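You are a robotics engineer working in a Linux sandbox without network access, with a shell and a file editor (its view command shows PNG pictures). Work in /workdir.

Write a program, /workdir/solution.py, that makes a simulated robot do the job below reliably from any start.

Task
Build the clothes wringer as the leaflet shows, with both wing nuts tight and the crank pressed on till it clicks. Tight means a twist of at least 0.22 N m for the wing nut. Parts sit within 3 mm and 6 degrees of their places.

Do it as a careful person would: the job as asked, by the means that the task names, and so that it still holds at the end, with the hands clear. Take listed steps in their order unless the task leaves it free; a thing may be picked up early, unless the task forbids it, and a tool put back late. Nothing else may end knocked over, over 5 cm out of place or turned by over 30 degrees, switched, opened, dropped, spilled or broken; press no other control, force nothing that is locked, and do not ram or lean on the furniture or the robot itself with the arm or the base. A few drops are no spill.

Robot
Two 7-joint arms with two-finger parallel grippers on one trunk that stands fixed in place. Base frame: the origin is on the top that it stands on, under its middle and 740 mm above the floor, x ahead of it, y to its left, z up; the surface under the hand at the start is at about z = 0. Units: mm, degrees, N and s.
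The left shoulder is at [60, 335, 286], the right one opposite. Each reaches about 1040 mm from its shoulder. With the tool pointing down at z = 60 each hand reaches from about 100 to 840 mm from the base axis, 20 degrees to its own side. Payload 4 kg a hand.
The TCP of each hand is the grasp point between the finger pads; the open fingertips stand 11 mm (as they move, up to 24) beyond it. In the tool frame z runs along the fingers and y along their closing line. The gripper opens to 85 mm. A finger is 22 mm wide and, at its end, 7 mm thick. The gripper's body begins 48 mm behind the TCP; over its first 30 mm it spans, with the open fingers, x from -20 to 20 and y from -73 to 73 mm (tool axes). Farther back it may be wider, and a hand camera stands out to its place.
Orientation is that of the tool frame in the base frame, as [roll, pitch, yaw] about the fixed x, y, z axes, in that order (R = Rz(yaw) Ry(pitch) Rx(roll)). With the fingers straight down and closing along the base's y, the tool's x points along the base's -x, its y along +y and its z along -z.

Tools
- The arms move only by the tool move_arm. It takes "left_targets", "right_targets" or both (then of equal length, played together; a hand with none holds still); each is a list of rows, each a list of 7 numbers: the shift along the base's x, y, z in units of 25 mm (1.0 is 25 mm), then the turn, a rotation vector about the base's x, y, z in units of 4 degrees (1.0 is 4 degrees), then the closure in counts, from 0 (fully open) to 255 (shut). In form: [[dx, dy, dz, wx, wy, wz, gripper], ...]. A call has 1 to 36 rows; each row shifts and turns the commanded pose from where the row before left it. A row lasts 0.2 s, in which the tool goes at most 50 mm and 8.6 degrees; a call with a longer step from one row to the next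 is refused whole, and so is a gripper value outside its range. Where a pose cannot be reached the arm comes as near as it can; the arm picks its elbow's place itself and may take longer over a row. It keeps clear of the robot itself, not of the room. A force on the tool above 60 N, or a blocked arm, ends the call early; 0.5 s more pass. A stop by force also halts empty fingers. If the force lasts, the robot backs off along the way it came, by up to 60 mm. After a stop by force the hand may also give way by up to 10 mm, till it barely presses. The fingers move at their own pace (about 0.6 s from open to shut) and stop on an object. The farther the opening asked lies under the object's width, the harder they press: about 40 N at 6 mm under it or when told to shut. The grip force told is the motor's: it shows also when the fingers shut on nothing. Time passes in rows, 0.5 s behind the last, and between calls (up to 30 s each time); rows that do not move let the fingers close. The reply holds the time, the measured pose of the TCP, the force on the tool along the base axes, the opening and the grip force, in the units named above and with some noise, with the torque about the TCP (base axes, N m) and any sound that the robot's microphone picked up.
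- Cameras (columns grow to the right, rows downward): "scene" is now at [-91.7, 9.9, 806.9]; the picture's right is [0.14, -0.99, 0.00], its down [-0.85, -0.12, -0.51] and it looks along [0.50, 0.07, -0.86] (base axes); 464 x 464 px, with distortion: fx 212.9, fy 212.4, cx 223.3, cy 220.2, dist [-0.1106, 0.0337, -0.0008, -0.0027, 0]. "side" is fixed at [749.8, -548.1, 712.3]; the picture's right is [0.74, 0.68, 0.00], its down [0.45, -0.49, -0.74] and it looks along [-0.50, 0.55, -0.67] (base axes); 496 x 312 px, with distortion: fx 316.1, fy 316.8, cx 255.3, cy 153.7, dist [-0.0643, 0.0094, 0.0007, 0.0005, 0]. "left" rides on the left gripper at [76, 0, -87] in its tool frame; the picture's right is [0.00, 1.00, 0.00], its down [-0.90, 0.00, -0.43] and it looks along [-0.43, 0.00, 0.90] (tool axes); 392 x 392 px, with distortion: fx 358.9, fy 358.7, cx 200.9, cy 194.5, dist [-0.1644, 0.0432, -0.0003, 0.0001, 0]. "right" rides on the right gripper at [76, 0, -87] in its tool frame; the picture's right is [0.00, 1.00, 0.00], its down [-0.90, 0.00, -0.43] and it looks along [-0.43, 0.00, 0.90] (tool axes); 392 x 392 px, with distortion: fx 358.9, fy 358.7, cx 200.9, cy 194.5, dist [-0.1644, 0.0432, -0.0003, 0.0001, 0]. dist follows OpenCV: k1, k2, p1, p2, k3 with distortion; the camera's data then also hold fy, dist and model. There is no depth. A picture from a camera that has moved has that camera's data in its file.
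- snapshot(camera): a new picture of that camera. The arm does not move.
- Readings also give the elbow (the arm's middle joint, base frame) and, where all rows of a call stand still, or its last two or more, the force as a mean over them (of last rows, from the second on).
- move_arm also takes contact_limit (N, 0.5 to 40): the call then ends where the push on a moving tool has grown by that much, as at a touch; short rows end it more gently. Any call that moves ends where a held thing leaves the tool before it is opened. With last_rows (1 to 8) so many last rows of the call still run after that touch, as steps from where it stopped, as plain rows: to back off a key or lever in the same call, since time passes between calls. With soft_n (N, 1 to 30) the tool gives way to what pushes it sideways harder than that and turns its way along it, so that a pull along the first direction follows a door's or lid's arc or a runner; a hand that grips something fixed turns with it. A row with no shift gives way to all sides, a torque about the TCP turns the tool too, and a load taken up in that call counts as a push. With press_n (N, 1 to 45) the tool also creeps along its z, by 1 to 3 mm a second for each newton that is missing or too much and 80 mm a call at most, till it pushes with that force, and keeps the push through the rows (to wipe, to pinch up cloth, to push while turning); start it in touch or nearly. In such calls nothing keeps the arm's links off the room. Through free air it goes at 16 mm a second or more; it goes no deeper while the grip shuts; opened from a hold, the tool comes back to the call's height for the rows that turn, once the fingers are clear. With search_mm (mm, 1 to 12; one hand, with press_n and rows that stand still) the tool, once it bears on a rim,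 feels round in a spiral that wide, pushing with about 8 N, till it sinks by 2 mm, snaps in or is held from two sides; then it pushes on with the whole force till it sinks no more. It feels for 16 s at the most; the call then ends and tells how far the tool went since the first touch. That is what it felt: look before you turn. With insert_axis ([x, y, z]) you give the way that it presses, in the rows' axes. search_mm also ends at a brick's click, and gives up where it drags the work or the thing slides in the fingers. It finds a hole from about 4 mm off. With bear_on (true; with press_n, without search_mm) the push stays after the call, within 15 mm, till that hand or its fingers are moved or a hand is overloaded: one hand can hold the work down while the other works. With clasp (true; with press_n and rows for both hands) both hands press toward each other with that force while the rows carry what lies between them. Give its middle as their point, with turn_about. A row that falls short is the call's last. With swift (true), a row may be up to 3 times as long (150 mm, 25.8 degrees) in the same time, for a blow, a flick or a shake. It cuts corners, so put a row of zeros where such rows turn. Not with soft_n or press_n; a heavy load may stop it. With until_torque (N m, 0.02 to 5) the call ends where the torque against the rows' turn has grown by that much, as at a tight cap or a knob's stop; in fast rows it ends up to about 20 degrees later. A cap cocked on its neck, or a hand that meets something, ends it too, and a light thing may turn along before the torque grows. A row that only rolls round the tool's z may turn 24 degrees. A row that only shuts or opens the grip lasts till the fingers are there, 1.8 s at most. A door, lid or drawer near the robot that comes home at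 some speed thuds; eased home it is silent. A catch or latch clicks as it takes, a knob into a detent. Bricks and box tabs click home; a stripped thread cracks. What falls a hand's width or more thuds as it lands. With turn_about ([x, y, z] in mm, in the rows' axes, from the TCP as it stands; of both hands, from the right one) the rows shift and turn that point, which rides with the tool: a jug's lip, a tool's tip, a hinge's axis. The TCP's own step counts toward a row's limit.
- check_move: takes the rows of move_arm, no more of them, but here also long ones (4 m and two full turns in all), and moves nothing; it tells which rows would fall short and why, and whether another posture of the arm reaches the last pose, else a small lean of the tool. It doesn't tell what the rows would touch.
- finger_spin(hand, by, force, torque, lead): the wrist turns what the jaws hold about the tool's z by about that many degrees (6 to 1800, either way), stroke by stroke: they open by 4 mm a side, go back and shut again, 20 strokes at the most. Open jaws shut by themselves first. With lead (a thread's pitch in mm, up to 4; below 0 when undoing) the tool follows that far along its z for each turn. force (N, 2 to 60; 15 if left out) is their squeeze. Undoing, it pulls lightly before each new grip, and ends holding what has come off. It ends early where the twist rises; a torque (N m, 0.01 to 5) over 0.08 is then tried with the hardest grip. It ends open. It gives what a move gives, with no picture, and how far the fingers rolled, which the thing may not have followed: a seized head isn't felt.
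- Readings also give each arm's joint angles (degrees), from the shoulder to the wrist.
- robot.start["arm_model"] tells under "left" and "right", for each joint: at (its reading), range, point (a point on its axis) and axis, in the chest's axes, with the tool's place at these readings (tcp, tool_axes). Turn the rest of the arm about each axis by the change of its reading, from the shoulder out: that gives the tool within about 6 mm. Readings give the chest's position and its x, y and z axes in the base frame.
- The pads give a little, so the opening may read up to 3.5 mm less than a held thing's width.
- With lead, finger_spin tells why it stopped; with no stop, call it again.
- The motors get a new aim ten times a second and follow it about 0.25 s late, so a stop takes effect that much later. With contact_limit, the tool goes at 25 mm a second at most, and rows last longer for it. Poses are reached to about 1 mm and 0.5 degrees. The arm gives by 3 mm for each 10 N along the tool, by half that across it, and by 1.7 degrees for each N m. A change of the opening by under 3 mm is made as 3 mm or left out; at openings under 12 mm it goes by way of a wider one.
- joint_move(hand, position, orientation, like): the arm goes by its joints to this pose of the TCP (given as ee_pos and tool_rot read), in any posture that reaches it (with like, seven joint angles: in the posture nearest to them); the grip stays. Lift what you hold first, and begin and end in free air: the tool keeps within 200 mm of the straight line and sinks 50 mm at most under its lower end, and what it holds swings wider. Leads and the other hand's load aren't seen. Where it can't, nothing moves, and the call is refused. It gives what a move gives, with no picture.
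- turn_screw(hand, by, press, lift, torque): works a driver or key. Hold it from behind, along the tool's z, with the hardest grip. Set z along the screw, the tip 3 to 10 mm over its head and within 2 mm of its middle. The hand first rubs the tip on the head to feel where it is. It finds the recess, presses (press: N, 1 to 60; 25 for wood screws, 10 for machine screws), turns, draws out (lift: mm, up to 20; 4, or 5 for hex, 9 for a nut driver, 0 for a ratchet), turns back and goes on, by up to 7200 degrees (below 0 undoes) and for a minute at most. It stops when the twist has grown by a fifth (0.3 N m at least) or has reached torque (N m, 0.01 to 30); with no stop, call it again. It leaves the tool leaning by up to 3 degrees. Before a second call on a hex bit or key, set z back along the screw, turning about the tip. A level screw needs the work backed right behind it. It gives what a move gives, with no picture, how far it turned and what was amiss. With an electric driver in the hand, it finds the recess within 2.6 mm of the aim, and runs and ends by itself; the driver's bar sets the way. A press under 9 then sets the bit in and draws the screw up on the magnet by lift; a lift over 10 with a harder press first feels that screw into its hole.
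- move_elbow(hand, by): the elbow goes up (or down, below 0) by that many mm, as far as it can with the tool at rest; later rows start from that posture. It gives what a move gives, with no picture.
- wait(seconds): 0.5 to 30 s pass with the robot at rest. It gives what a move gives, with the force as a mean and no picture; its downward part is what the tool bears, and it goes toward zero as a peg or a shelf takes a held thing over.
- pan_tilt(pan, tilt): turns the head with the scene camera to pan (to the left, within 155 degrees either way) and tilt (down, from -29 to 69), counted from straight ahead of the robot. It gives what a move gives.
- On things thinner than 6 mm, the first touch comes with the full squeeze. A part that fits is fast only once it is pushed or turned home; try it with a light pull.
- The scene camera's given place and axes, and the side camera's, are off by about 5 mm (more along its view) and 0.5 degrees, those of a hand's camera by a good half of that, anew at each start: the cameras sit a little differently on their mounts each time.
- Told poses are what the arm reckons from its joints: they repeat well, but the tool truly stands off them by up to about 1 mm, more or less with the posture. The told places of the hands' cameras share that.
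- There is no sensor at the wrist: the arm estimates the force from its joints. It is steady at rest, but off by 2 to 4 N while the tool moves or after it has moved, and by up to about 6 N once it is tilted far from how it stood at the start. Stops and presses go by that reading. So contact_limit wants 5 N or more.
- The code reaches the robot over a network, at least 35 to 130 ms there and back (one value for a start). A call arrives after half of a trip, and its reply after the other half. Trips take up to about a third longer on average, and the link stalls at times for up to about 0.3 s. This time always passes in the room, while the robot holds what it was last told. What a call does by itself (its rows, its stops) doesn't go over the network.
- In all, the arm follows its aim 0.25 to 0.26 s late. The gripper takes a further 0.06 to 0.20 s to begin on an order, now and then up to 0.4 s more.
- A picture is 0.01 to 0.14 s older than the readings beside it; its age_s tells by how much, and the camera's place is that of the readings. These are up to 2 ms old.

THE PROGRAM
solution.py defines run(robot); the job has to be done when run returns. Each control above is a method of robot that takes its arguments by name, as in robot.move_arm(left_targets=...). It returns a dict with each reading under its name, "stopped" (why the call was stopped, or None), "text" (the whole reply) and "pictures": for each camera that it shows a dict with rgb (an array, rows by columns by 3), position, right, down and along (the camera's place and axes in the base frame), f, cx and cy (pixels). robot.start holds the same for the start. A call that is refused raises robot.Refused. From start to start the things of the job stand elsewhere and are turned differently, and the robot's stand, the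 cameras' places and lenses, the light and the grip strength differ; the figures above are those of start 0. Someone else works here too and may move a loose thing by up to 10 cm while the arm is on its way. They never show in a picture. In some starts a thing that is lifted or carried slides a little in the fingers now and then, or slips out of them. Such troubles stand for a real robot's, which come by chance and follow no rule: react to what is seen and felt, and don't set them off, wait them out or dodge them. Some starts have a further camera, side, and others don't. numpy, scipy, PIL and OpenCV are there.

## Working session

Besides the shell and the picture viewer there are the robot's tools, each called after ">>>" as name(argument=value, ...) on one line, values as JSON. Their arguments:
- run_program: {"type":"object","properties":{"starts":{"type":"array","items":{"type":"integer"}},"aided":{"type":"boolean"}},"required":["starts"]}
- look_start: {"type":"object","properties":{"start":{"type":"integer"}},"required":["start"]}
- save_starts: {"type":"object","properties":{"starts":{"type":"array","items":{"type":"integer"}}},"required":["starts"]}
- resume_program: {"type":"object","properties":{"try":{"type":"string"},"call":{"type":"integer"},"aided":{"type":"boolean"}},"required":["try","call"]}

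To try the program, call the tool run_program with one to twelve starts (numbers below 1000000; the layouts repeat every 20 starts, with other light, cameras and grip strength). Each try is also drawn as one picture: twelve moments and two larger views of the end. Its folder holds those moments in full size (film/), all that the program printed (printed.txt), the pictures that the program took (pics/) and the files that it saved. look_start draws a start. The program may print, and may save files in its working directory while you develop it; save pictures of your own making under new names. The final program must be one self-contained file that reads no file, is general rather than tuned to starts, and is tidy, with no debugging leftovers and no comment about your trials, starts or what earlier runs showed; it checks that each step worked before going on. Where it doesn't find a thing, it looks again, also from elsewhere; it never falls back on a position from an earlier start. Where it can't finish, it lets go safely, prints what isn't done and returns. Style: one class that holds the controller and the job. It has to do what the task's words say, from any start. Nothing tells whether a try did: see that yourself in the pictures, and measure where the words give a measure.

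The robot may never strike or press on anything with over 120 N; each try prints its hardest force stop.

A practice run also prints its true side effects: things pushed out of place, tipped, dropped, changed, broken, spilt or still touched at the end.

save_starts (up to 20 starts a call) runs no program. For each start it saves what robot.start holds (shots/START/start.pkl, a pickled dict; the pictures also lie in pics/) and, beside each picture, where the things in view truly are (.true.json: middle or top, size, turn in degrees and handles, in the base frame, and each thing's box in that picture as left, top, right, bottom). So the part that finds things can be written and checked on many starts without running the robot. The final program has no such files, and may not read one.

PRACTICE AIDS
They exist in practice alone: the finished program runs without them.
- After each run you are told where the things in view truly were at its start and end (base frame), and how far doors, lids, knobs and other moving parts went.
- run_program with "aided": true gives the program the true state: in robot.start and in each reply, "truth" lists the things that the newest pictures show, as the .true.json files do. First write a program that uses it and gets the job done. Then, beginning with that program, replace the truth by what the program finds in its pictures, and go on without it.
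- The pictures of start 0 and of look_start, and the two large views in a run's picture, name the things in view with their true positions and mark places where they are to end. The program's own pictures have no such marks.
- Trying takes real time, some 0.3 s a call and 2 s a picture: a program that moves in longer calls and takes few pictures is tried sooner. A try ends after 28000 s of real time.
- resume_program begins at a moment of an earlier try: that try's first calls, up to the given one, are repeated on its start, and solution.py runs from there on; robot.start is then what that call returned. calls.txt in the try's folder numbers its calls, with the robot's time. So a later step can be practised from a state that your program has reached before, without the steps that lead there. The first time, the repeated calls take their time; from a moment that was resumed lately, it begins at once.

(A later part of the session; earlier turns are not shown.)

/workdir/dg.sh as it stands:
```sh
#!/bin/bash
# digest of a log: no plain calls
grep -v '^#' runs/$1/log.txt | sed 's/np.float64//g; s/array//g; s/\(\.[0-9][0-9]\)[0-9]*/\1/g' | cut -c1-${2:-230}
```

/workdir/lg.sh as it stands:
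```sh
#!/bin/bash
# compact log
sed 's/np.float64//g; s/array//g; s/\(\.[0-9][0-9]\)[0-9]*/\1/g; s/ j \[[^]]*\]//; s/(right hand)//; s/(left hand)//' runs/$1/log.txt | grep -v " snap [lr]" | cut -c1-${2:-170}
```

```bash
cd /workdir; for s in 200 202 208 212 213 217; do echo == $s; ./dg.sh 035_start$s 170 | sed -n '/KEEP crank [0-9]/,$p' | grep  "^SEATED\|POKE\|FRAME" | head -14; done; ./lg.sh 035_start210 200 | sed -n '/KEEP crank [0-9]/,$p' | sed -n '/POKE/,$p' | head -75
```

```text
== 200
POKE crank [0. 0.] -0.44
SEATED crank 3 True 3.1 [-2.81 -0.68 -1.22 46.14 0.26 -1.01] [0.82 0.92] TRUE [546.0, 106.0, 56.0] y86.0 t90 d[1.01 -16.1 -5.75]
SEATED crank 3 True 0.3 [0.16 0.05 -0.19 0.72 0.31 -0.42] [0.84 0.93] TRUE [548.0, 90.0, 49.0] y88.0 t90 d[1.7 -25.16 -23.36]
== 202
POKE crank [0. 0.] 15.12
POKE crank [0. 0.] 16.28
POKE crank [1. 0.] 16.24
POKE crank [-1. 0.] -0.21
SEATED crank 3 True 3.1 [-2.91 -1.02 0.05 47.96 -1.32 0.92] [0.83 0.93] TRUE [343.0, 230.0, 57.0] y-168.0 t90 d[-0.75 -14.95 -6.83]
SEATED crank 3 True 1.2 [-0.83 -0.85 0.15 0.5 -0.63 -1.04] [0.81 0.94] TRUE [361.0, 236.0, 49.0] y164.0 t90 d[-7.61 -5. -23.54]
== 208
POKE crank [0. 0.] -0.48
SEATED crank 3 True 3.6 [-3.53 -0.16 0.59 55.22 0.07 -0.9 ] [0.82 0.91] TRUE [291.0, 152.0, 59.0] y-172.0 t90 d[0.48 -15.18 -2.96]
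SEATED crank 3 True 1.5 [-1.03 -0.99 0.43 0.04 -0.37 -0.4 ] [0.84 0.92] TRUE [310.0, 157.0, 49.0] y-10.0 t90 d[75.31 12.17 -24.44]
== 212
POKE crank [0. 0.] 0.82
SEATED crank 3 True 3.0 [-2.87 -0.82 -0.56 46.34 -0.76 0.68] [0.81 0.92] TRUE [576.0, 173.0, 56.0] y103.0 t90 d[-0.25 -15.81 -6.9 ]
SEATED crank 3 True 1.0 [-0.01 -0.84 0.44 1.32 -0.04 -0.77] [0.82 0.91] TRUE [583.0, 156.0, 49.0] y103.0 t90 d[0.27 -24.54 -23.7 ]
== 213
POKE crank [0. 0.] -0.43
SEATED crank 3 True 3.6 [-3.34 -0.87 0.86 49.13 -1.09 0.89] [0.82 0.93] TRUE [386.0, -56.0, 57.0] y-10.0 t90 d[-0.4 -16.94 -5.66]
SEATED crank 3 True 1.9 [-1.27 -0.67 1.21 3.26 -0.14 -0.45] [0.77 0.92] TRUE [369.0, -55.0, 49.0] y-10.0 t90 d[-0.22 -24.93 -23.53]
== 217
POKE crank [0. 0.] 0.33
SEATED crank 3 True 3.7 [-3.46 -0.65 1.14 52.05 0.29 -0.66] [0.8 0.89] TRUE [335.0, 117.0, 58.0] y-175.0 t90 d[0.29 -15.91 -5.02]
SEATED crank 3 True 1.8 [-1.02 -1.05 0.98 1.43 -0.42 -0.24] [0.78 0.9 ] TRUE [353.0, 121.0, 50.0] y176.0 t90 d[-3.29 -18.39 -22.98]
POKE crank [0. 0.] -0.13
#1041 t2047/3005 5 r [358.2 -152.1 75.1] [-179.5 -33.6 -179. ] F [1.24 -9.84 -0.43] T [0.15 -0.29 -0.1 ] o 8.8 33.8
#1042 t2048/3010 5 r [358. -151.3 75.3] [-179.2 -33.8 -179.2] F [1.23 -13.73 1.98] T [0.11 -0.15 -0.02] o 8.8 33.7 ['heard: snap']
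#1043 t2050/3015 5 r [357.7 -151.5 75.4] [-179.2 -33.5 -179.3] F [3.3 -2. -2.6] T [0.14 -0.22 -0.14] o 8.8 33.3
#1044 t2051/3018 3 r [357.5 -150.9 75.7] [-179.3 -34. -179.3] F [1.46 -0.66 -0.33] T [0.1 -0.26 -0.12] o 15.2 0.1
#1045 t2053/3021 6 r [357.7 -150.8 100.8] [-179.3 -34. -179.3] F [2.2 -0.3 -1.7] T [0.13 0.08 -0.15] o 15.2 0.0
#1046 t2055/3023 8 r [357.5 -150.3 260.3] [-179.3 -34. -179.3] F [0.2 0.8 -3. ] T [-0.07 0.06 0.03] o 15.2 0.0
#1047 t2057/3024 3 r [357.5 -150.2 260.2] [-179.3 -34. -179.3] F [0.26 0.85 -3.02] T [-0.08 0.07 0.04] o 84.8 0.1
#1048 t2058/3025 3 r [357.7 -150.6 290.5] [-179.3 -34. -179.3] F [0.7 -0.5 -3.6] T [0.03 0.04 -0.02] o 84.8 0.0
#1049 t2061/3027 13 r [341.5 -176.8 290. ] [-179.7 -24.9 119.8] F [1.5 1.1 -0.2] T [0.13 0.04 -0.04] o 84.8 0.2
#1050 t2062/3028 move_elbow r {'by': 300} [341.5 -176.7 290. ] [-179.7 -24.9 119.9] F [1.5 1.1 -0.2] T [0.14 0.04 -0.05] o 84.8 0.1
#1051 t2064/3029 6 r [342.2 -177.4 167.3] [179.7 -25.1 120.2] F [1.6 1.2 -0.6] T [-0.09 0.11 -0.16] o 84.8 0.1
#1053 t2065/3031 5 r [384. -176.4 151.8] [-155. -34.4 107.2] F [-2. 0.1 0.6] T [0.07 -0.65 -0.2 ] o 84.8 0.0
#1055 t2067/3033 6 r [343.1 -216.1 146.7] [163.5 -44.9 129.5] F [2.3 0.6 0.9] T [-0.08 0.06 0.23] o 84.8 0.1
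SEATED crank 3 True 2.0 [-1.74 -0.45 0.8 54.76 -0.35 -0.11] [0.78 0.93] TRUE [345.0, -168.0, 59.0] y0.0 t90 d[0.91 -13.83 -5.52]
#1057 t2078/3050 3 r [343. -215.9 147. ] [163.7 -44.9 129.4] F [2.3 0.62 0.47] T [-0.09 0.02 0.24] o 35.2 0.1
#1058 t2080/3051 7 r [342.4 -216.8 290.8] [163.7 -44.9 129.4] F [0.2 0.6 -2.8] T [0.36 -0.11 -0.09] o 35.2 0.0
#1059 t2087/3057 34 r [366. -186.4 290.2] [-179.9 -0.3 -88.9] F [0.9 -1.1 -0.1] T [0.27 -0.1 -0.03] o 35.2 0.1
#1060 t2088/3058 move_elbow r {'by': 300} [366. -186.5 290.2] [-179.9 -0.3 -88.9] F [0.9 -1.2 -0.1] T [0.27 -0.11 -0.03] o 35.2 0.1
#1061 t2091/3060 10 r [366.7 -187.8 89.5] [179.9 0.2 -89.4] F [1.4 0.7 0.2] T [-0.12 0.04 0.05] o 35.6 0.1
#1062 t2094/3062 12 r {'contact_limit': 9} [366.7 -187.3 63.7] [179.8 0.2 -89.4] F [0.4 0.4 1.4] T [0. -0.12 -0.03] o 35.2 0.1
#1063 t2095/3066 3 r [366.8 -187.3 63.9] [179.8 0.2 -89.3] F [-1.05 0.77 1.48] T [0. -0.09 -0.02] o 23.6 18.3
#1064 t2097/3069 4 r [365. -187.6 61. ] [-179.6 -0.1 -89. ] F [2.1 2.5 4.8] T [-0.06 0.12 0.01] o 23.6 17.9
#1065 t2098/3074 5 r [357.7 -188.4 52.8] [-179.6 0.3 -89.1] F [7.6 3.5 1.3] T [0.08 0.39 0.06] o 23.6 18.0
#1066 t2100/3078 4 r [352. -188.9 46.7] [-179.3 0.4 -89. ] F [11.8 4.2 -0.9] T [0.35 0.13 0.04] o 23.6 17.2
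#1067 t2101/3083 4 r [343.5 -190.2 46.4] [-179.2 0.4 -89.3] F [12.3 3.7 -3.8] T [0.26 0.07 -0.1 ] o 23.6 17.6
#1068 t2102/3087 4 r [336.3 -190.2 44.7] [-179.4 0.3 -89.3] F [12.9 2.5 -2.9] T [-0.02 0.23 -0.14] o 24.0 18.3
#1069 t2104/3091 4 r [325.1 -190. 43.9] [-179.8 0.2 -89.4] F [6.8 1.8 -1.3] T [-0.05 0.19 -0.13] o 24.0 18.0
#1070 t2104/3094 2 r [325. -190.1 44.4] [-179.9 0.1 -89.4] F [3.6 2. 0.1] T [-0.05 0.15 -0.12] o 24.0 18.2
#1071 t2106/3097 2 r [325.9 -190. 44.2] [-179.8 0.2 -89.2] F [0.7 3.1 0.1] T [0.02 0.03 -0.1 ] o 24.0 18.5
#1072 t2107/3099 3 r [325.6 -191.1 45.1] [-179.8 -0.3 -89.2] F [0.72 1.04 -1.83] T [-0.11 -0.02 0.08] o 34.8 0.1
#1073 t2109/3101 6 r [325.6 -190.4 70.2] [-179.8 -0.3 -89.2] F [1.6 -1. -1.8] T [0.35 0.09 -0.01] o 34.8 0.0
#1074 t2111/3103 9 r [324.8 -190.8 260.7] [-179.8 -0.3 -89.2] F [0.6 -1.2 -1.3] T [0.28 -0.06 -0.04] o 34.8 0.1
#1075 t2112/3104 3 r [324.8 -190.8 260.5] [-179.8 -0.3 -89.2] F [0.62 -1.18 -1.31] T [0.28 -0.07 -0.04] o 84.8 0.0
#1076 t2114/3105 3 r [325.3 -191. 290.1] [-179.7 -0.3 -89.2] F [0.4 -0.2 -1. ] T [0.16 -0.14 -0.08] o 84.8 0.1
#1077 t2120/3110 31 r [344. -176.1 289.4] [179.8 -24.8 120.2] F [0.5 0. 0.4] T [0.08 -0.1 -0.16] o 84.8 0.1
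#1078 t2121/3111 move_elbow r {'by': 300} [343.9 -176. 289.4] [179.9 -24.8 120.2] F [0.5 0. 0.4] T [0.08 -0.09 -0.16] o 84.8 0.0
#1079 t2123/3113 6 r [341.4 -176.9 167.7] [179.9 -24.8 120.2] F [1.6 -1.8 0.3] T [0.27 0.13 0.1 ] o 84.8 0.1
#1081 t2125/3115 5 r [383.1 -176.1 151.8] [-154.4 -34.6 106.8] F [0.3 0.4 -1. ] T [0.11 -0.1 -0.02] o 84.8 0.0
#1083 t2127/3117 6 r [342.1 -216.3 147.7] [163.3 -45. 129.8] F [1.9 -0.3 -0.9] T [0.23 -0.06 0.11] o 84.8 0.0
SEATED crank 3 True 6.6 [-0.23 -6.56 1.04 8.28 -0.32 -1.07] [0.75 0.92] TRUE [322.0, -169.0, 49.0] y-1.0 t90 d[0.1 -23.67 -21.65]
#1085 t2137/3133 3 r [342.3 -216.2 147.6] [163.5 -45. 129.7] F [1.87 -0.21 -0.94] T [0.23 -0.06 0.12] o 35.2 0.1
#1086 t2139/3135 7 r [342.2 -216.5 290.1] [163.5 -44.9 129.7] F [1.8 -1.4 -2.4] T [0.43 0.08 0.02] o 35.2 0.0
#1087 t2146/3141 34 r [336.1 -189.9 290.1] [179.9 -0.3 -89. ] F [1.2 -1.4 -0.2] T [0.14 0.01 0.03] o 35.2 0.0
#1088 t2147/3141 move_elbow r {'by': 300} [336.1 -189.9 290. ] [179.9 -0.2 -89. ] F [1.2 -1.4 -0.2] T [0.15 0. 0.03] o 35.2 0.0
#1089 t2150/3144 10 r [334. -189.3 69.5] [-179.9 0.1 -89.4] F [2.4 0.1 0.9] T [0. 0.05 0.05] o 35.2 0.0
#1090 t2152/3149 11 r {'contact_limit': 9} [333.6 -189.3 44.8] [180. 0.1 -89.4] F [0.7 -0.4 3.2] T [0.15 0.11 -0.1 ] o 35.2 0.3
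#1091 t2154/3152 3 r [334.6 -189.7 44.9] [180. 0.1 -89.5] F [0.45 -0.58 2.66] T [0.19 -0.03 -0.07] o 23.6 17.7
#1092 t2155/3156 4 r [328.9 -189.6 42.6] [179.9 0. -89.4] F [6.3 -1.8 1.1] T [0.05 0.24 -0.15] o 24.0 18.1
#1093 t2156/3159 2 r [326.9 -189.7 43.4] [179.9 0.1 -89.4] F [5.7 -1.6 0.1] T [0.09 0.29 -0.17] o 24.0 18.1
#1094 t2158/3164 2 r [326.6 -189.9 46.5] [-180. 0. -89.3] F [2. -0.3 -0.4] T [0.02 0.1 -0.09] o 24.0 18.6
#1095 t2160/3167 3 r [326.5 -189.9 46.3] [-180. 0. -89.3] F [0.92 -0.69 -1.02] T [0.16 -0.03 0.05] o 34.8 0.1
#1096 t2162/3168 6 r [326.8 -189.2 71.8] [-180. 0.1 -89.3] F [0.7 -0.8 -1.9] T [0.11 -0.02 0.01] o 34.8 0.0
#1097 t2164/3170 9 r [326.7 -189.8 260.7] [-180. 0. -89.3] F [1.3 0.7 -0.7] T [-0.13 -0.03 -0.03] o 34.8 0.1
#1098 t2166/3172 3 r [326.7 -189.7 260.6] [-180. 0. -89.1] F [0.8 1.12 -0.4 ] T [-0.16 -0.15 -0.11] o 85.2 0.0
#1099 t2167/3173 3 r [326.2 -189.6 289.8] [-180. 0. -89.1] F [0.7 0.4 -1. ] T [0.02 -0.08 -0.13] o 85.2 0.0
#1100 t2174/3178 31 r [341.6 -177.6 289.5] [179.9 -25.1 120. ] F [0. -1.3 -0.3] T [0.21 -0.22 -0.1 ] o 85.2 0.1
#1101 t2174/3179 move_elbow r {'by': 300} [341.6 -177.6 289.4] [179.9 -25.1 119.9] F [0.1 -1.2 -0.3] T [0.19 -0.22 -0.09] o 85.2 0.0
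#1102 t2176/3181 6 r [341.6 -176.5 167.7] [-179.7 -24.9 120. ] F [1.6 0. 1. ] T [0.06 -0.13 0.12] o 85.2 0.0
#1104 t2178/3183 5 r [383.7 -177. 152.4] [-154.7 -34.3 107.6] F [0.4 0.5 -1.2] T [0.02 -0.2 -0.06] o 85.2 0.0
#1106 t2180/3185 6 r [342.9 -217.2 147.6] [163.6 -44.8 129.5] F [2. 0. -0.1] T [0.04 0.06 0.18] o 85.2 0.0
SEATED crank 3 True 7.3 [-0.81 -7.23 0.56 10.25 -0.72 -0.98] [0.75 0.93] TRUE [322.0, -169.0, 49.0] y-1.0 t90 d[0.15 -23.37 -20.51]
TROUBLE crank it is not on the roller
#1108 t2189/3200 3 r [343. -217.1 147.5] [163.7 -44.8 129.4] F [2.12 0.04 -0.21] T [0.07 0.07 0.18] o 85.2 0.1
#1109 t2191/3202 6 r [338.3 -219.3 172. ] [163.7 -44.8 129.4] F [1.2 -1.7 -2.8] T [0.67 0.07 -0.1 ] o 85.2 0.0
#1110 t2192/3203 5 r [337.8 -219.6 260.2] [163.8 -45.1 129.7] F [2. -0.5 -1.2] T [0.33 0.06 0.22] o 85.2 0.0
#1111 t2194/3204 3 r [337.7 -219.5 260. ] [163.8 -45.2 129.8] F [1.99 -0.54 -1.18] T [0.34 0.05 0.22] o 85.2 0.1
#1112 t2196/3206 10 r [329.8 -432.4 329. ] [-179.9 -25.2 90. ] F [1.7 1.4 -1.5] T [0.04 0.13 0.05] o 85.2 0.0
#1114 t2198/3208 7 r [329.5 -231.6 329.3] [-179.9 -25.2 90.1] F [0.8 -1.6 0.7] T [0.26 -0.04 -0.06] o 85.2 0.0
#1115 t2199/3209 move_elbow r {'by': 300} [329.7 -232.1 329.2] [180. -25.2 90.1] F [0.8 -1.6 0.7] T [0.26 -0.05 -0.07] o 85.2 0.1
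#1116 t2200/3209 2 r [330.9 -232.3 329.3] [-179.9 -24.7 90.1] F [0.5 -1.2 0.4] T [0.25 -0.02 -0.06] o 85.2 0.1
#1118 t2202/3212 7 r [330.4 -31.6 329.2] [-179.9 -24.8 90.1] F [1.8 -0.6 -1.7] T [0.38 0.23 0.06] o 85.2 0.1
#1119 t2203/3212 move_elbow r {'by': 300} [330.3 -31.9 329.2] [-179.9 -24.8 90.1] F [1.9 -0.7 -1.7] T [0.39 0.24 0.06] o 85.2 0.0
#1120 t2204/3213 2 r [330.3 -32. 329.2] [180. -25.3 89.6] F [1.6 -0.6 -1.3] T [0.35 0.13 0.01] o 85.2 0.1
#1122 t2205/3214 3 r [330.1 -32.6 360. ] [180. -25.3 89.6] F [2.6 0.1 -1.3] T [0.24 0.07 0.07] o 85.2 0.1
```

```bash
cd /workdir; ls runs/035_start210/ | grep -i "seated.jpg" | sort -V | tail -32 | head -4; ls runs/035_start210/film
```

```text
o920_seated.jpg
o1056_seated.jpg
o1084_seated.jpg
o1107_seated.jpg
00_0s.png
01_51s.png
02_213s.png
03_371s.png
04_580s.png
05_897s.png
06_1368s.png
07_1688s.png
08_2078s.png
09_2560s.png
10_3491s.png
11_3990s.png
```

```bash
cd /workdir; for s in 206 203 200 208; do echo == $s; ./lg.sh 035_start$s 150 | sed -n '/KEEP crank [0-9]/,$p' | sed -n '/POKE/,$p' | awk '/SEATED/{n++} n<3' | grep -v " o 8[45]\.\| o 15\.\| o 3[45]\.. 0.[01]" | head -34; done
```

```text
== 206
POKE crank [0. 0.] -0.16
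#969 t2042/2971 5 r [371. -92.2 74.8] [-179. -34.5 -175.4] F [0.76 -10.07 1.99] T [0.19 0.03 0.24] o 9.1 38.6
#970 t2043/2976 5 r [371.3 -91.1 74.4] [-178.8 -34.6 -175.2] F [1.18 -13.35 2.17] T [0.19 0.09 0.39] o 9.1 38.7
#971 t2045/2982 5 r [371.1 -90.2 75.1] [-178.5 -34.7 -175.4] F [1.04 -18.39 4. ] T [0.28 0.12 0.29] o 9.1 38.7 ['heard: snap']
#972 t2047/2987 6 r [371. -90.5 75.1] [-178.5 -34.7 -175.5] F [0.3 -2.8 0.5] T [0.28 0.05 0.11] o 9.1 39.2
SEATED crank 3 True 3.6 [-3.18 -0.44 1.66 53.17 -0.03 -1.04] [0.85 0.95] TRUE [358.0, -107.0, 58.0] y4.0 t90 d[0.28 -15.59 -6.46]
#992 t2094/3040 3 r [378.4 -126.3 63.2] [-179.7 0. -85.5] F [0.36 0.37 0.8 ] T [0.03 0.27 0.07] o 24.1 17.4
#993 t2096/3044 4 r [375.9 -126.9 58.6] [-179.7 0.2 -85.3] F [1.5 3.6 2.7] T [0.47 0.25 0.04] o 23.4 17.1
#994 t2097/3049 5 r [371.2 -128.2 53.5] [-179.5 0.3 -85.2] F [5.4 6. 0.6] T [0.39 0.26 0.1 ] o 24.1 17.4
#995 t2099/3053 5 r [363.1 -131. 48.2] [-179.4 0.3 -85.4] F [6.6 6.6 -0.5] T [0.4 0.12 -0.01] o 23.4 17.5
#996 t2100/3057 4 r [353.2 -133.3 44.9] [-179.7 0.1 -85.5] F [6.5 5.1 0. ] T [0.2 0.45 -0.05] o 23.4 16.9
#997 t2102/3061 3 r [348.5 -133.9 44.3] [-179.9 -0.2 -85.6] F [4.9 0.4 -0.2] T [0.27 0.35 -0.05] o 23.4 17.6
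#998 t2103/3065 4 r [341. -133.6 44.2] [-179.9 -0.4 -85.6] F [6.5 -3.2 -0.9] T [0.26 0.31 0.03] o 24.1 18.3
#999 t2104/3068 2 r [339.8 -133.3 44.1] [180. -0.5 -85.7] F [5.5 -4. -0.7] T [0.04 0.28 0. ] o 24.1 17.5
#1000 t2105/3071 2 r [339.6 -133. 44. ] [179.9 -0.5 -85.6] F [2.5 -4.3 -0.8] T [0.06 0.28 0. ] o 24.1 17.4
#1001 t2107/3076 3 r [339.5 -133. 44. ] [179.9 -0.5 -85.6] F [1.38 0.42 -0.75] T [0.14 0.25 0.05] o 34.6 1.0
SEATED crank 3 True 2.0 [-1.83 -0.37 0.64 6.56 -0.11 -0.86] [0.81 0.94] TRUE [341.0, -109.0, 49.0] y4.0 t90 d[-0.49 -24.15 -21.61]
#1020 t2152/3124 move_elbow r {'by': 300} [346.6 -131.4 290.1] [-179.9 -0.1 -85.6] F [0.6 -0.3 0.7] T [0.09 0.23 0.09] o 35.7 0.2
#1023 t2159/3132 3 r [346.6 -130.9 44.2] [180. -0.1 -85.5] F [1.3 -0.43 0.58] T [0.1 0.11 0.16] o 23.4 18.7
#1024 t2160/3136 3 r [343.8 -131.4 43.5] [-179.9 0.1 -85.6] F [6.1 1.9 0.1] T [0.16 0.19 0.11] o 24.1 18.2
#1025 t2161/3140 3 r [339.8 -131.6 43.4] [-179.9 0.1 -85.6] F [4.3 1.7 0.4] T [0.3 0.13 0.06] o 24.1 17.9
#1026 t2162/3144 2 r [339.5 -131.8 43.7] [180. 0.2 -85.5] F [2.4 3.5 -1.2] T [0.33 0.07 0.06] o 24.1 18.0
#1027 t2164/3149 3 r [339.7 -131.8 43.3] [180. 0.2 -85.6] F [1.06 -0.43 -0.14] T [0.23 0.11 0.06] o 34.6 0.6
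== 203
POKE crank [0. 0.] -0.07
#862 t1829/2710 5 r [330.5 191.1 73.8] [-179.1 -37.5 -7.2] F [2.14 11.61 -3.86] T [0.18 0.53 0.05] o 8.7 39.9
#863 t1831/2715 5 r [329.8 190.9 74. ] [-178.9 -37.4 -7. ] F [3.03 14.83 -4.52] T [0.13 0.61 0.05] o 8.7 39.6
#864 t1832/2720 5 r [329.1 190.2 74.8] [-178.5 -37.4 -6.7] F [3.98 18.1 -6.35] T [0.24 0.53 0.3 ] o 9.3 39.8
#865 t1834/2725 5 r [328.7 189.4 75.4] [-178.2 -37.4 -6.7] F [3.89 22.3 -6.63] T [0.15 0.29 0.15] o 9.3 39.9 ['heard: snap']
#866 t1836/2731 8 r [329.5 190. 74.4] [-178.3 -37.4 -6.9] F [-1.4 5.3 -7.1] T [-0.13 0.03 -0.51] o 9.3 39.7
SEATED crank 3 True 3.4 [-3.24 -0.75 0.79 52.56 0.3 -0.9 ] [0.87 0.92] TRUE [346.0, 203.0, 58.0] y173.0 t90 d[0.88 -14.33 -6.52]
#889 t1880/2781 3 r [330.9 226.4 63. ] [-179.9 0.2 82.4] F [-0.4 2.07 3.01] T [-0.29 -0.15 0.03] o 24.0 18.4
#890 t1882/2784 4 r [335. 226.6 57.7] [-179.9 0.6 82.5] F [-4.2 -3.2 2.8] T [-0.21 -0.15 0.18] o 23.7 17.6
#891 t1883/2788 4 r [340. 226.5 52.4] [-179.8 0.6 82.5] F [-5.6 -4. 0.5] T [-0.22 -0.19 0.25] o 23.7 17.1
#892 t1885/2792 4 r [346.1 226.9 47.3] [-179.6 0.7 82.5] F [-6.2 -4.5 0.6] T [-0.18 0.06 0.15] o 23.7 17.5
#893 t1886/2796 4 r [352.5 226.8 43.9] [-179.5 0.8 82.7] F [-7.9 -4.3 0.6] T [-0.04 -0.15 0.01] o 23.7 17.3
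#894 t1888/2800 5 r [364. 225.3 44.4] [-179.7 0.5 82.6] F [-5.5 -0.3 0.7] T [-0.04 -0.23 -0.15] o 23.7 17.7
#895 t1889/2803 3 r [366.9 225. 43.8] [-179.6 0.4 82.8] F [-8.9 0. 1.1] T [-0.14 -0.38 -0.16] o 24.0 18.1
#896 t1890/2806 2 r [371.6 224.1 44.8] [-179.8 0.2 82.7] F [-3.8 1.9 1. ] T [0.08 -0.2 -0.09] o 24.0 17.6
#897 t1891/2809 2 r [371.9 223.7 45.4] [-179.9 0. 82.7] F [-1.2 1.4 1.3] T [0.17 -0.15 0.02] o 24.0 17.1
SEATED crank 3 True 2.6 [-2.19 -1.03 1.04 6.2 -0.55 0.38] [0.83 0.89] TRUE [362.0, 202.0, 49.0] y172.0 t90 d[0.01 -21.18 -22.44]
#917 t1930/2855 3 r [363.6 222.4 45. ] [179.9 0.1 82.5] F [-2.36 -0.28 0.77] T [0.13 -0.41 -0.1 ] o 23.7 18.8
#918 t1931/2859 3 r [365.5 222.3 44.3] [179.9 0.4 82.7] F [-5.8 -3.4 2.7] T [0.03 -0.27 -0.03] o 24.0 18.2
#919 t1932/2862 3 r [369.3 222.3 43.2] [179.9 0.6 82.7] F [-4.9 -4.2 1.7] T [-0.25 -0.25 -0.07] o 24.0 18.0
#920 t1933/2865 2 r [370.6 222.6 43.2] [179.9 0.8 82.7] F [-5.4 -7. 2.4] T [-0.25 -0.34 -0.08] o 23.7 17.6
#921 t1935/2869 3 r [370.5 222.5 43. ] [179.9 0.8 82.7] F [-1.63 0.24 0.14] T [-0.16 -0.25 -0.15] o 34.8 0.6
== 200
POKE crank [0. 0.] -0.44
#838 t1731/2574 5 l [532.8 123.4 69.9] [-179.5 -44.2 -93.8] F [8.54 -2.59 -2.51] T [0.12 0.12 0.18] o 8.8 31.5
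#839 t1732/2579 5 l [532. 123.6 69.9] [-179.2 -44.1 -93.6] F [11.68 -3.66 -3.61] T [0.11 0.07 0.35] o 9.1 32.0
#840 t1734/2585 5 l [530.9 123.3 69.8] [-179. -44. -93.6] F [15.36 -4.78 -4.83] T [0.09 0.11 0.39] o 9.1 31.8 ['heard: snap']
#841 t1736/2590 6 l [531.3 123. 69.6] [-179. -44. -93.8] F [1.5 -2.5 -1.2] T [-0.03 0.02 0.14] o 9.1 31.9
SEATED crank 3 True 3.1 [-2.81 -0.68 -1.22 46.14 0.26 -1.01] [0.82 0.92] TRUE [546.0, 106.0, 56.0] y86.0 t90 d[1.01 -16.1 -5.75]
#867 t1783/2650 3 l [567.5 123. 59.3] [-180. -0.2 -4.1] F [0.23 -1.17 0.92] T [0.18 0.18 0.18] o 23.7 18.1
#868 t1785/2654 4 l [568.6 118.2 54.9] [179.9 0.1 -4.1] F [-4.3 3. 3.9] T [-0.2 0.31 0.23] o 24.0 17.6
#869 t1786/2660 5 l [568.6 111.3 47.8] [-180. 0.3 -4. ] F [-6.3 2.1 0.6] T [-0.01 0.27 0.28] o 23.7 16.9
#870 t1787/2665 4 l [569.6 105.7 44.5] [-179.9 0.4 -3.9] F [-6.3 5.4 -0.2] T [-0.04 0.35 0.27] o 23.7 17.3
#871 t1789/2671 5 l [569.7 100.2 41.9] [-179.5 0.6 -3.7] F [-5.2 10. -0.3] T [-0.09 0.37 0.26] o 23.7 16.8
#872 t1791/2676 5 l [569.2 85.7 44.2] [-179.7 0.3 -4. ] F [-1.9 5.4 -1. ] T [-0.13 0.31 0.07] o 24.0 17.2
#873 t1792/2680 2 l [569.7 85.7 46.2] [-179.8 0.1 -4. ] F [-2.4 2.4 -0.6] T [-0.05 0.14 0.1 ] o 24.0 17.9
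#874 t1793/2685 3 l [569.6 87.3 46.6] [-179.8 -0.2 -4. ] F [-0.4 -2.2 1. ] T [0.18 -0.1 0.17] o 24.0 16.9
SEATED crank 3 True 0.3 [0.16 0.05 -0.19 0.72 0.31 -0.42] [0.84 0.93] TRUE [548.0, 90.0, 49.0] y88.0 t90 d[1.7 -25.16 -23.36]
END 1832.7
== 208
POKE crank [0. 0.] -0.48
#872 t1881/2766 5 r [278.5 136.9 75.7] [-179.5 -33.2 8.1] F [-0.18 8.95 -0.86] T [-0.43 0.09 -0.43] o 8.8 33.9
#873 t1882/2771 5 r [278.4 135.8 75.7] [-179.4 -33.4 8.2] F [0.31 10.48 -2.98] T [-0.39 0.08 -0.36] o 8.8 34.0
#874 t1884/2776 5 r [278.3 135.6 75.8] [-179.2 -33.4 8.3] F [1.39 14.9 -4.21] T [-0.4 0.13 -0.33] o 8.8 33.7
#875 t1886/2780 5 r [278.4 135. 75.7] [-179. -33.4 8.5] F [2.66 18.58 -5.04] T [-0.43 0.2 -0.22] o 9.2 34.2
#876 t1887/2785 5 r [278.4 134.2 76. ] [-178.7 -33.3 8.6] F [2.89 22.6 -6.49] T [-0.44 0.11 -0.14] o 9.2 33.7 ['heard: snap']
#877 t1890/2792 8 r [278.7 134.5 75.2] [-179.2 -33.4 8.5] F [0.4 4.2 -0.7] T [-0.44 -0.01 -0.6 ] o 9.2 33.9
SEATED crank 3 True 3.6 [-3.53 -0.16 0.59 55.22 0.07 -0.9 ] [0.82 0.91] TRUE [291.0, 152.0, 59.0] y-172.0 t90 d[0.48 -15.18 -2.96]
#903 t1938/2846 3 r [267.3 170.1 64.1] [180. 0.2 97.6] F [0.3 0.32 0.94] T [-0.24 -0.09 -0.19] o 23.9 18.4
#904 t1940/2850 4 r [271.3 171.8 58.7] [179.9 0.3 97.8] F [-1.2 -3.2 2.7] T [-0.5 -0.19 -0.13] o 23.6 19.2
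#905 t1941/2855 4 r [276.5 173.4 52.8] [179.8 0.4 97.8] F [-2. -4.5 3.7] T [-0.59 -0.19 0.04] o 23.6 18.7
#906 t1942/2859 4 r [281.8 174.5 47.5] [-179.9 0.6 97.9] F [-5.5 -6.4 1.4] T [-0.4 -0.2 0.03] o 23.6 18.2
#907 t1944/2864 5 r [287.5 176.4 44. ] [-179.6 0.7 97.9] F [-8.2 -5.3 1.2] T [-0.45 -0.19 -0.18] o 23.6 18.7
#908 t1946/2869 5 r [299.9 179.1 44.5] [-179.7 0.6 97.8] F [-7.5 -3.3 -0.5] T [-0.31 -0.38 -0.31] o 23.6 18.5
#909 t1947/2872 3 r [304.6 179.4 43.9] [-179.8 0.4 97.9] F [-7.4 -1.2 -0.4] T [-0.33 -0.27 -0.21] o 23.6 18.0
#910 t1948/2875 2 r [307.1 179.8 44.3] [-179.8 0.3 97.9] F [-6.1 0.4 -0.3] T [-0.18 -0.32 -0.27] o 23.9 18.1
#911 t1949/2878 2 r [307.4 179.9 45.9] [180. 0. 97.9] F [-4. 2.6 1.3] T [-0.18 -0.27 -0.19] o 23.9 18.1
SEATED crank 3 True 1.5 [-1.03 -0.99 0.43 0.04 -0.37 -0.4 ] [0.84 0.92] TRUE [310.0, 157.0, 49.0] y-10.0 t90 d[75.31 12.17 -24.44]
END 1987.9
```

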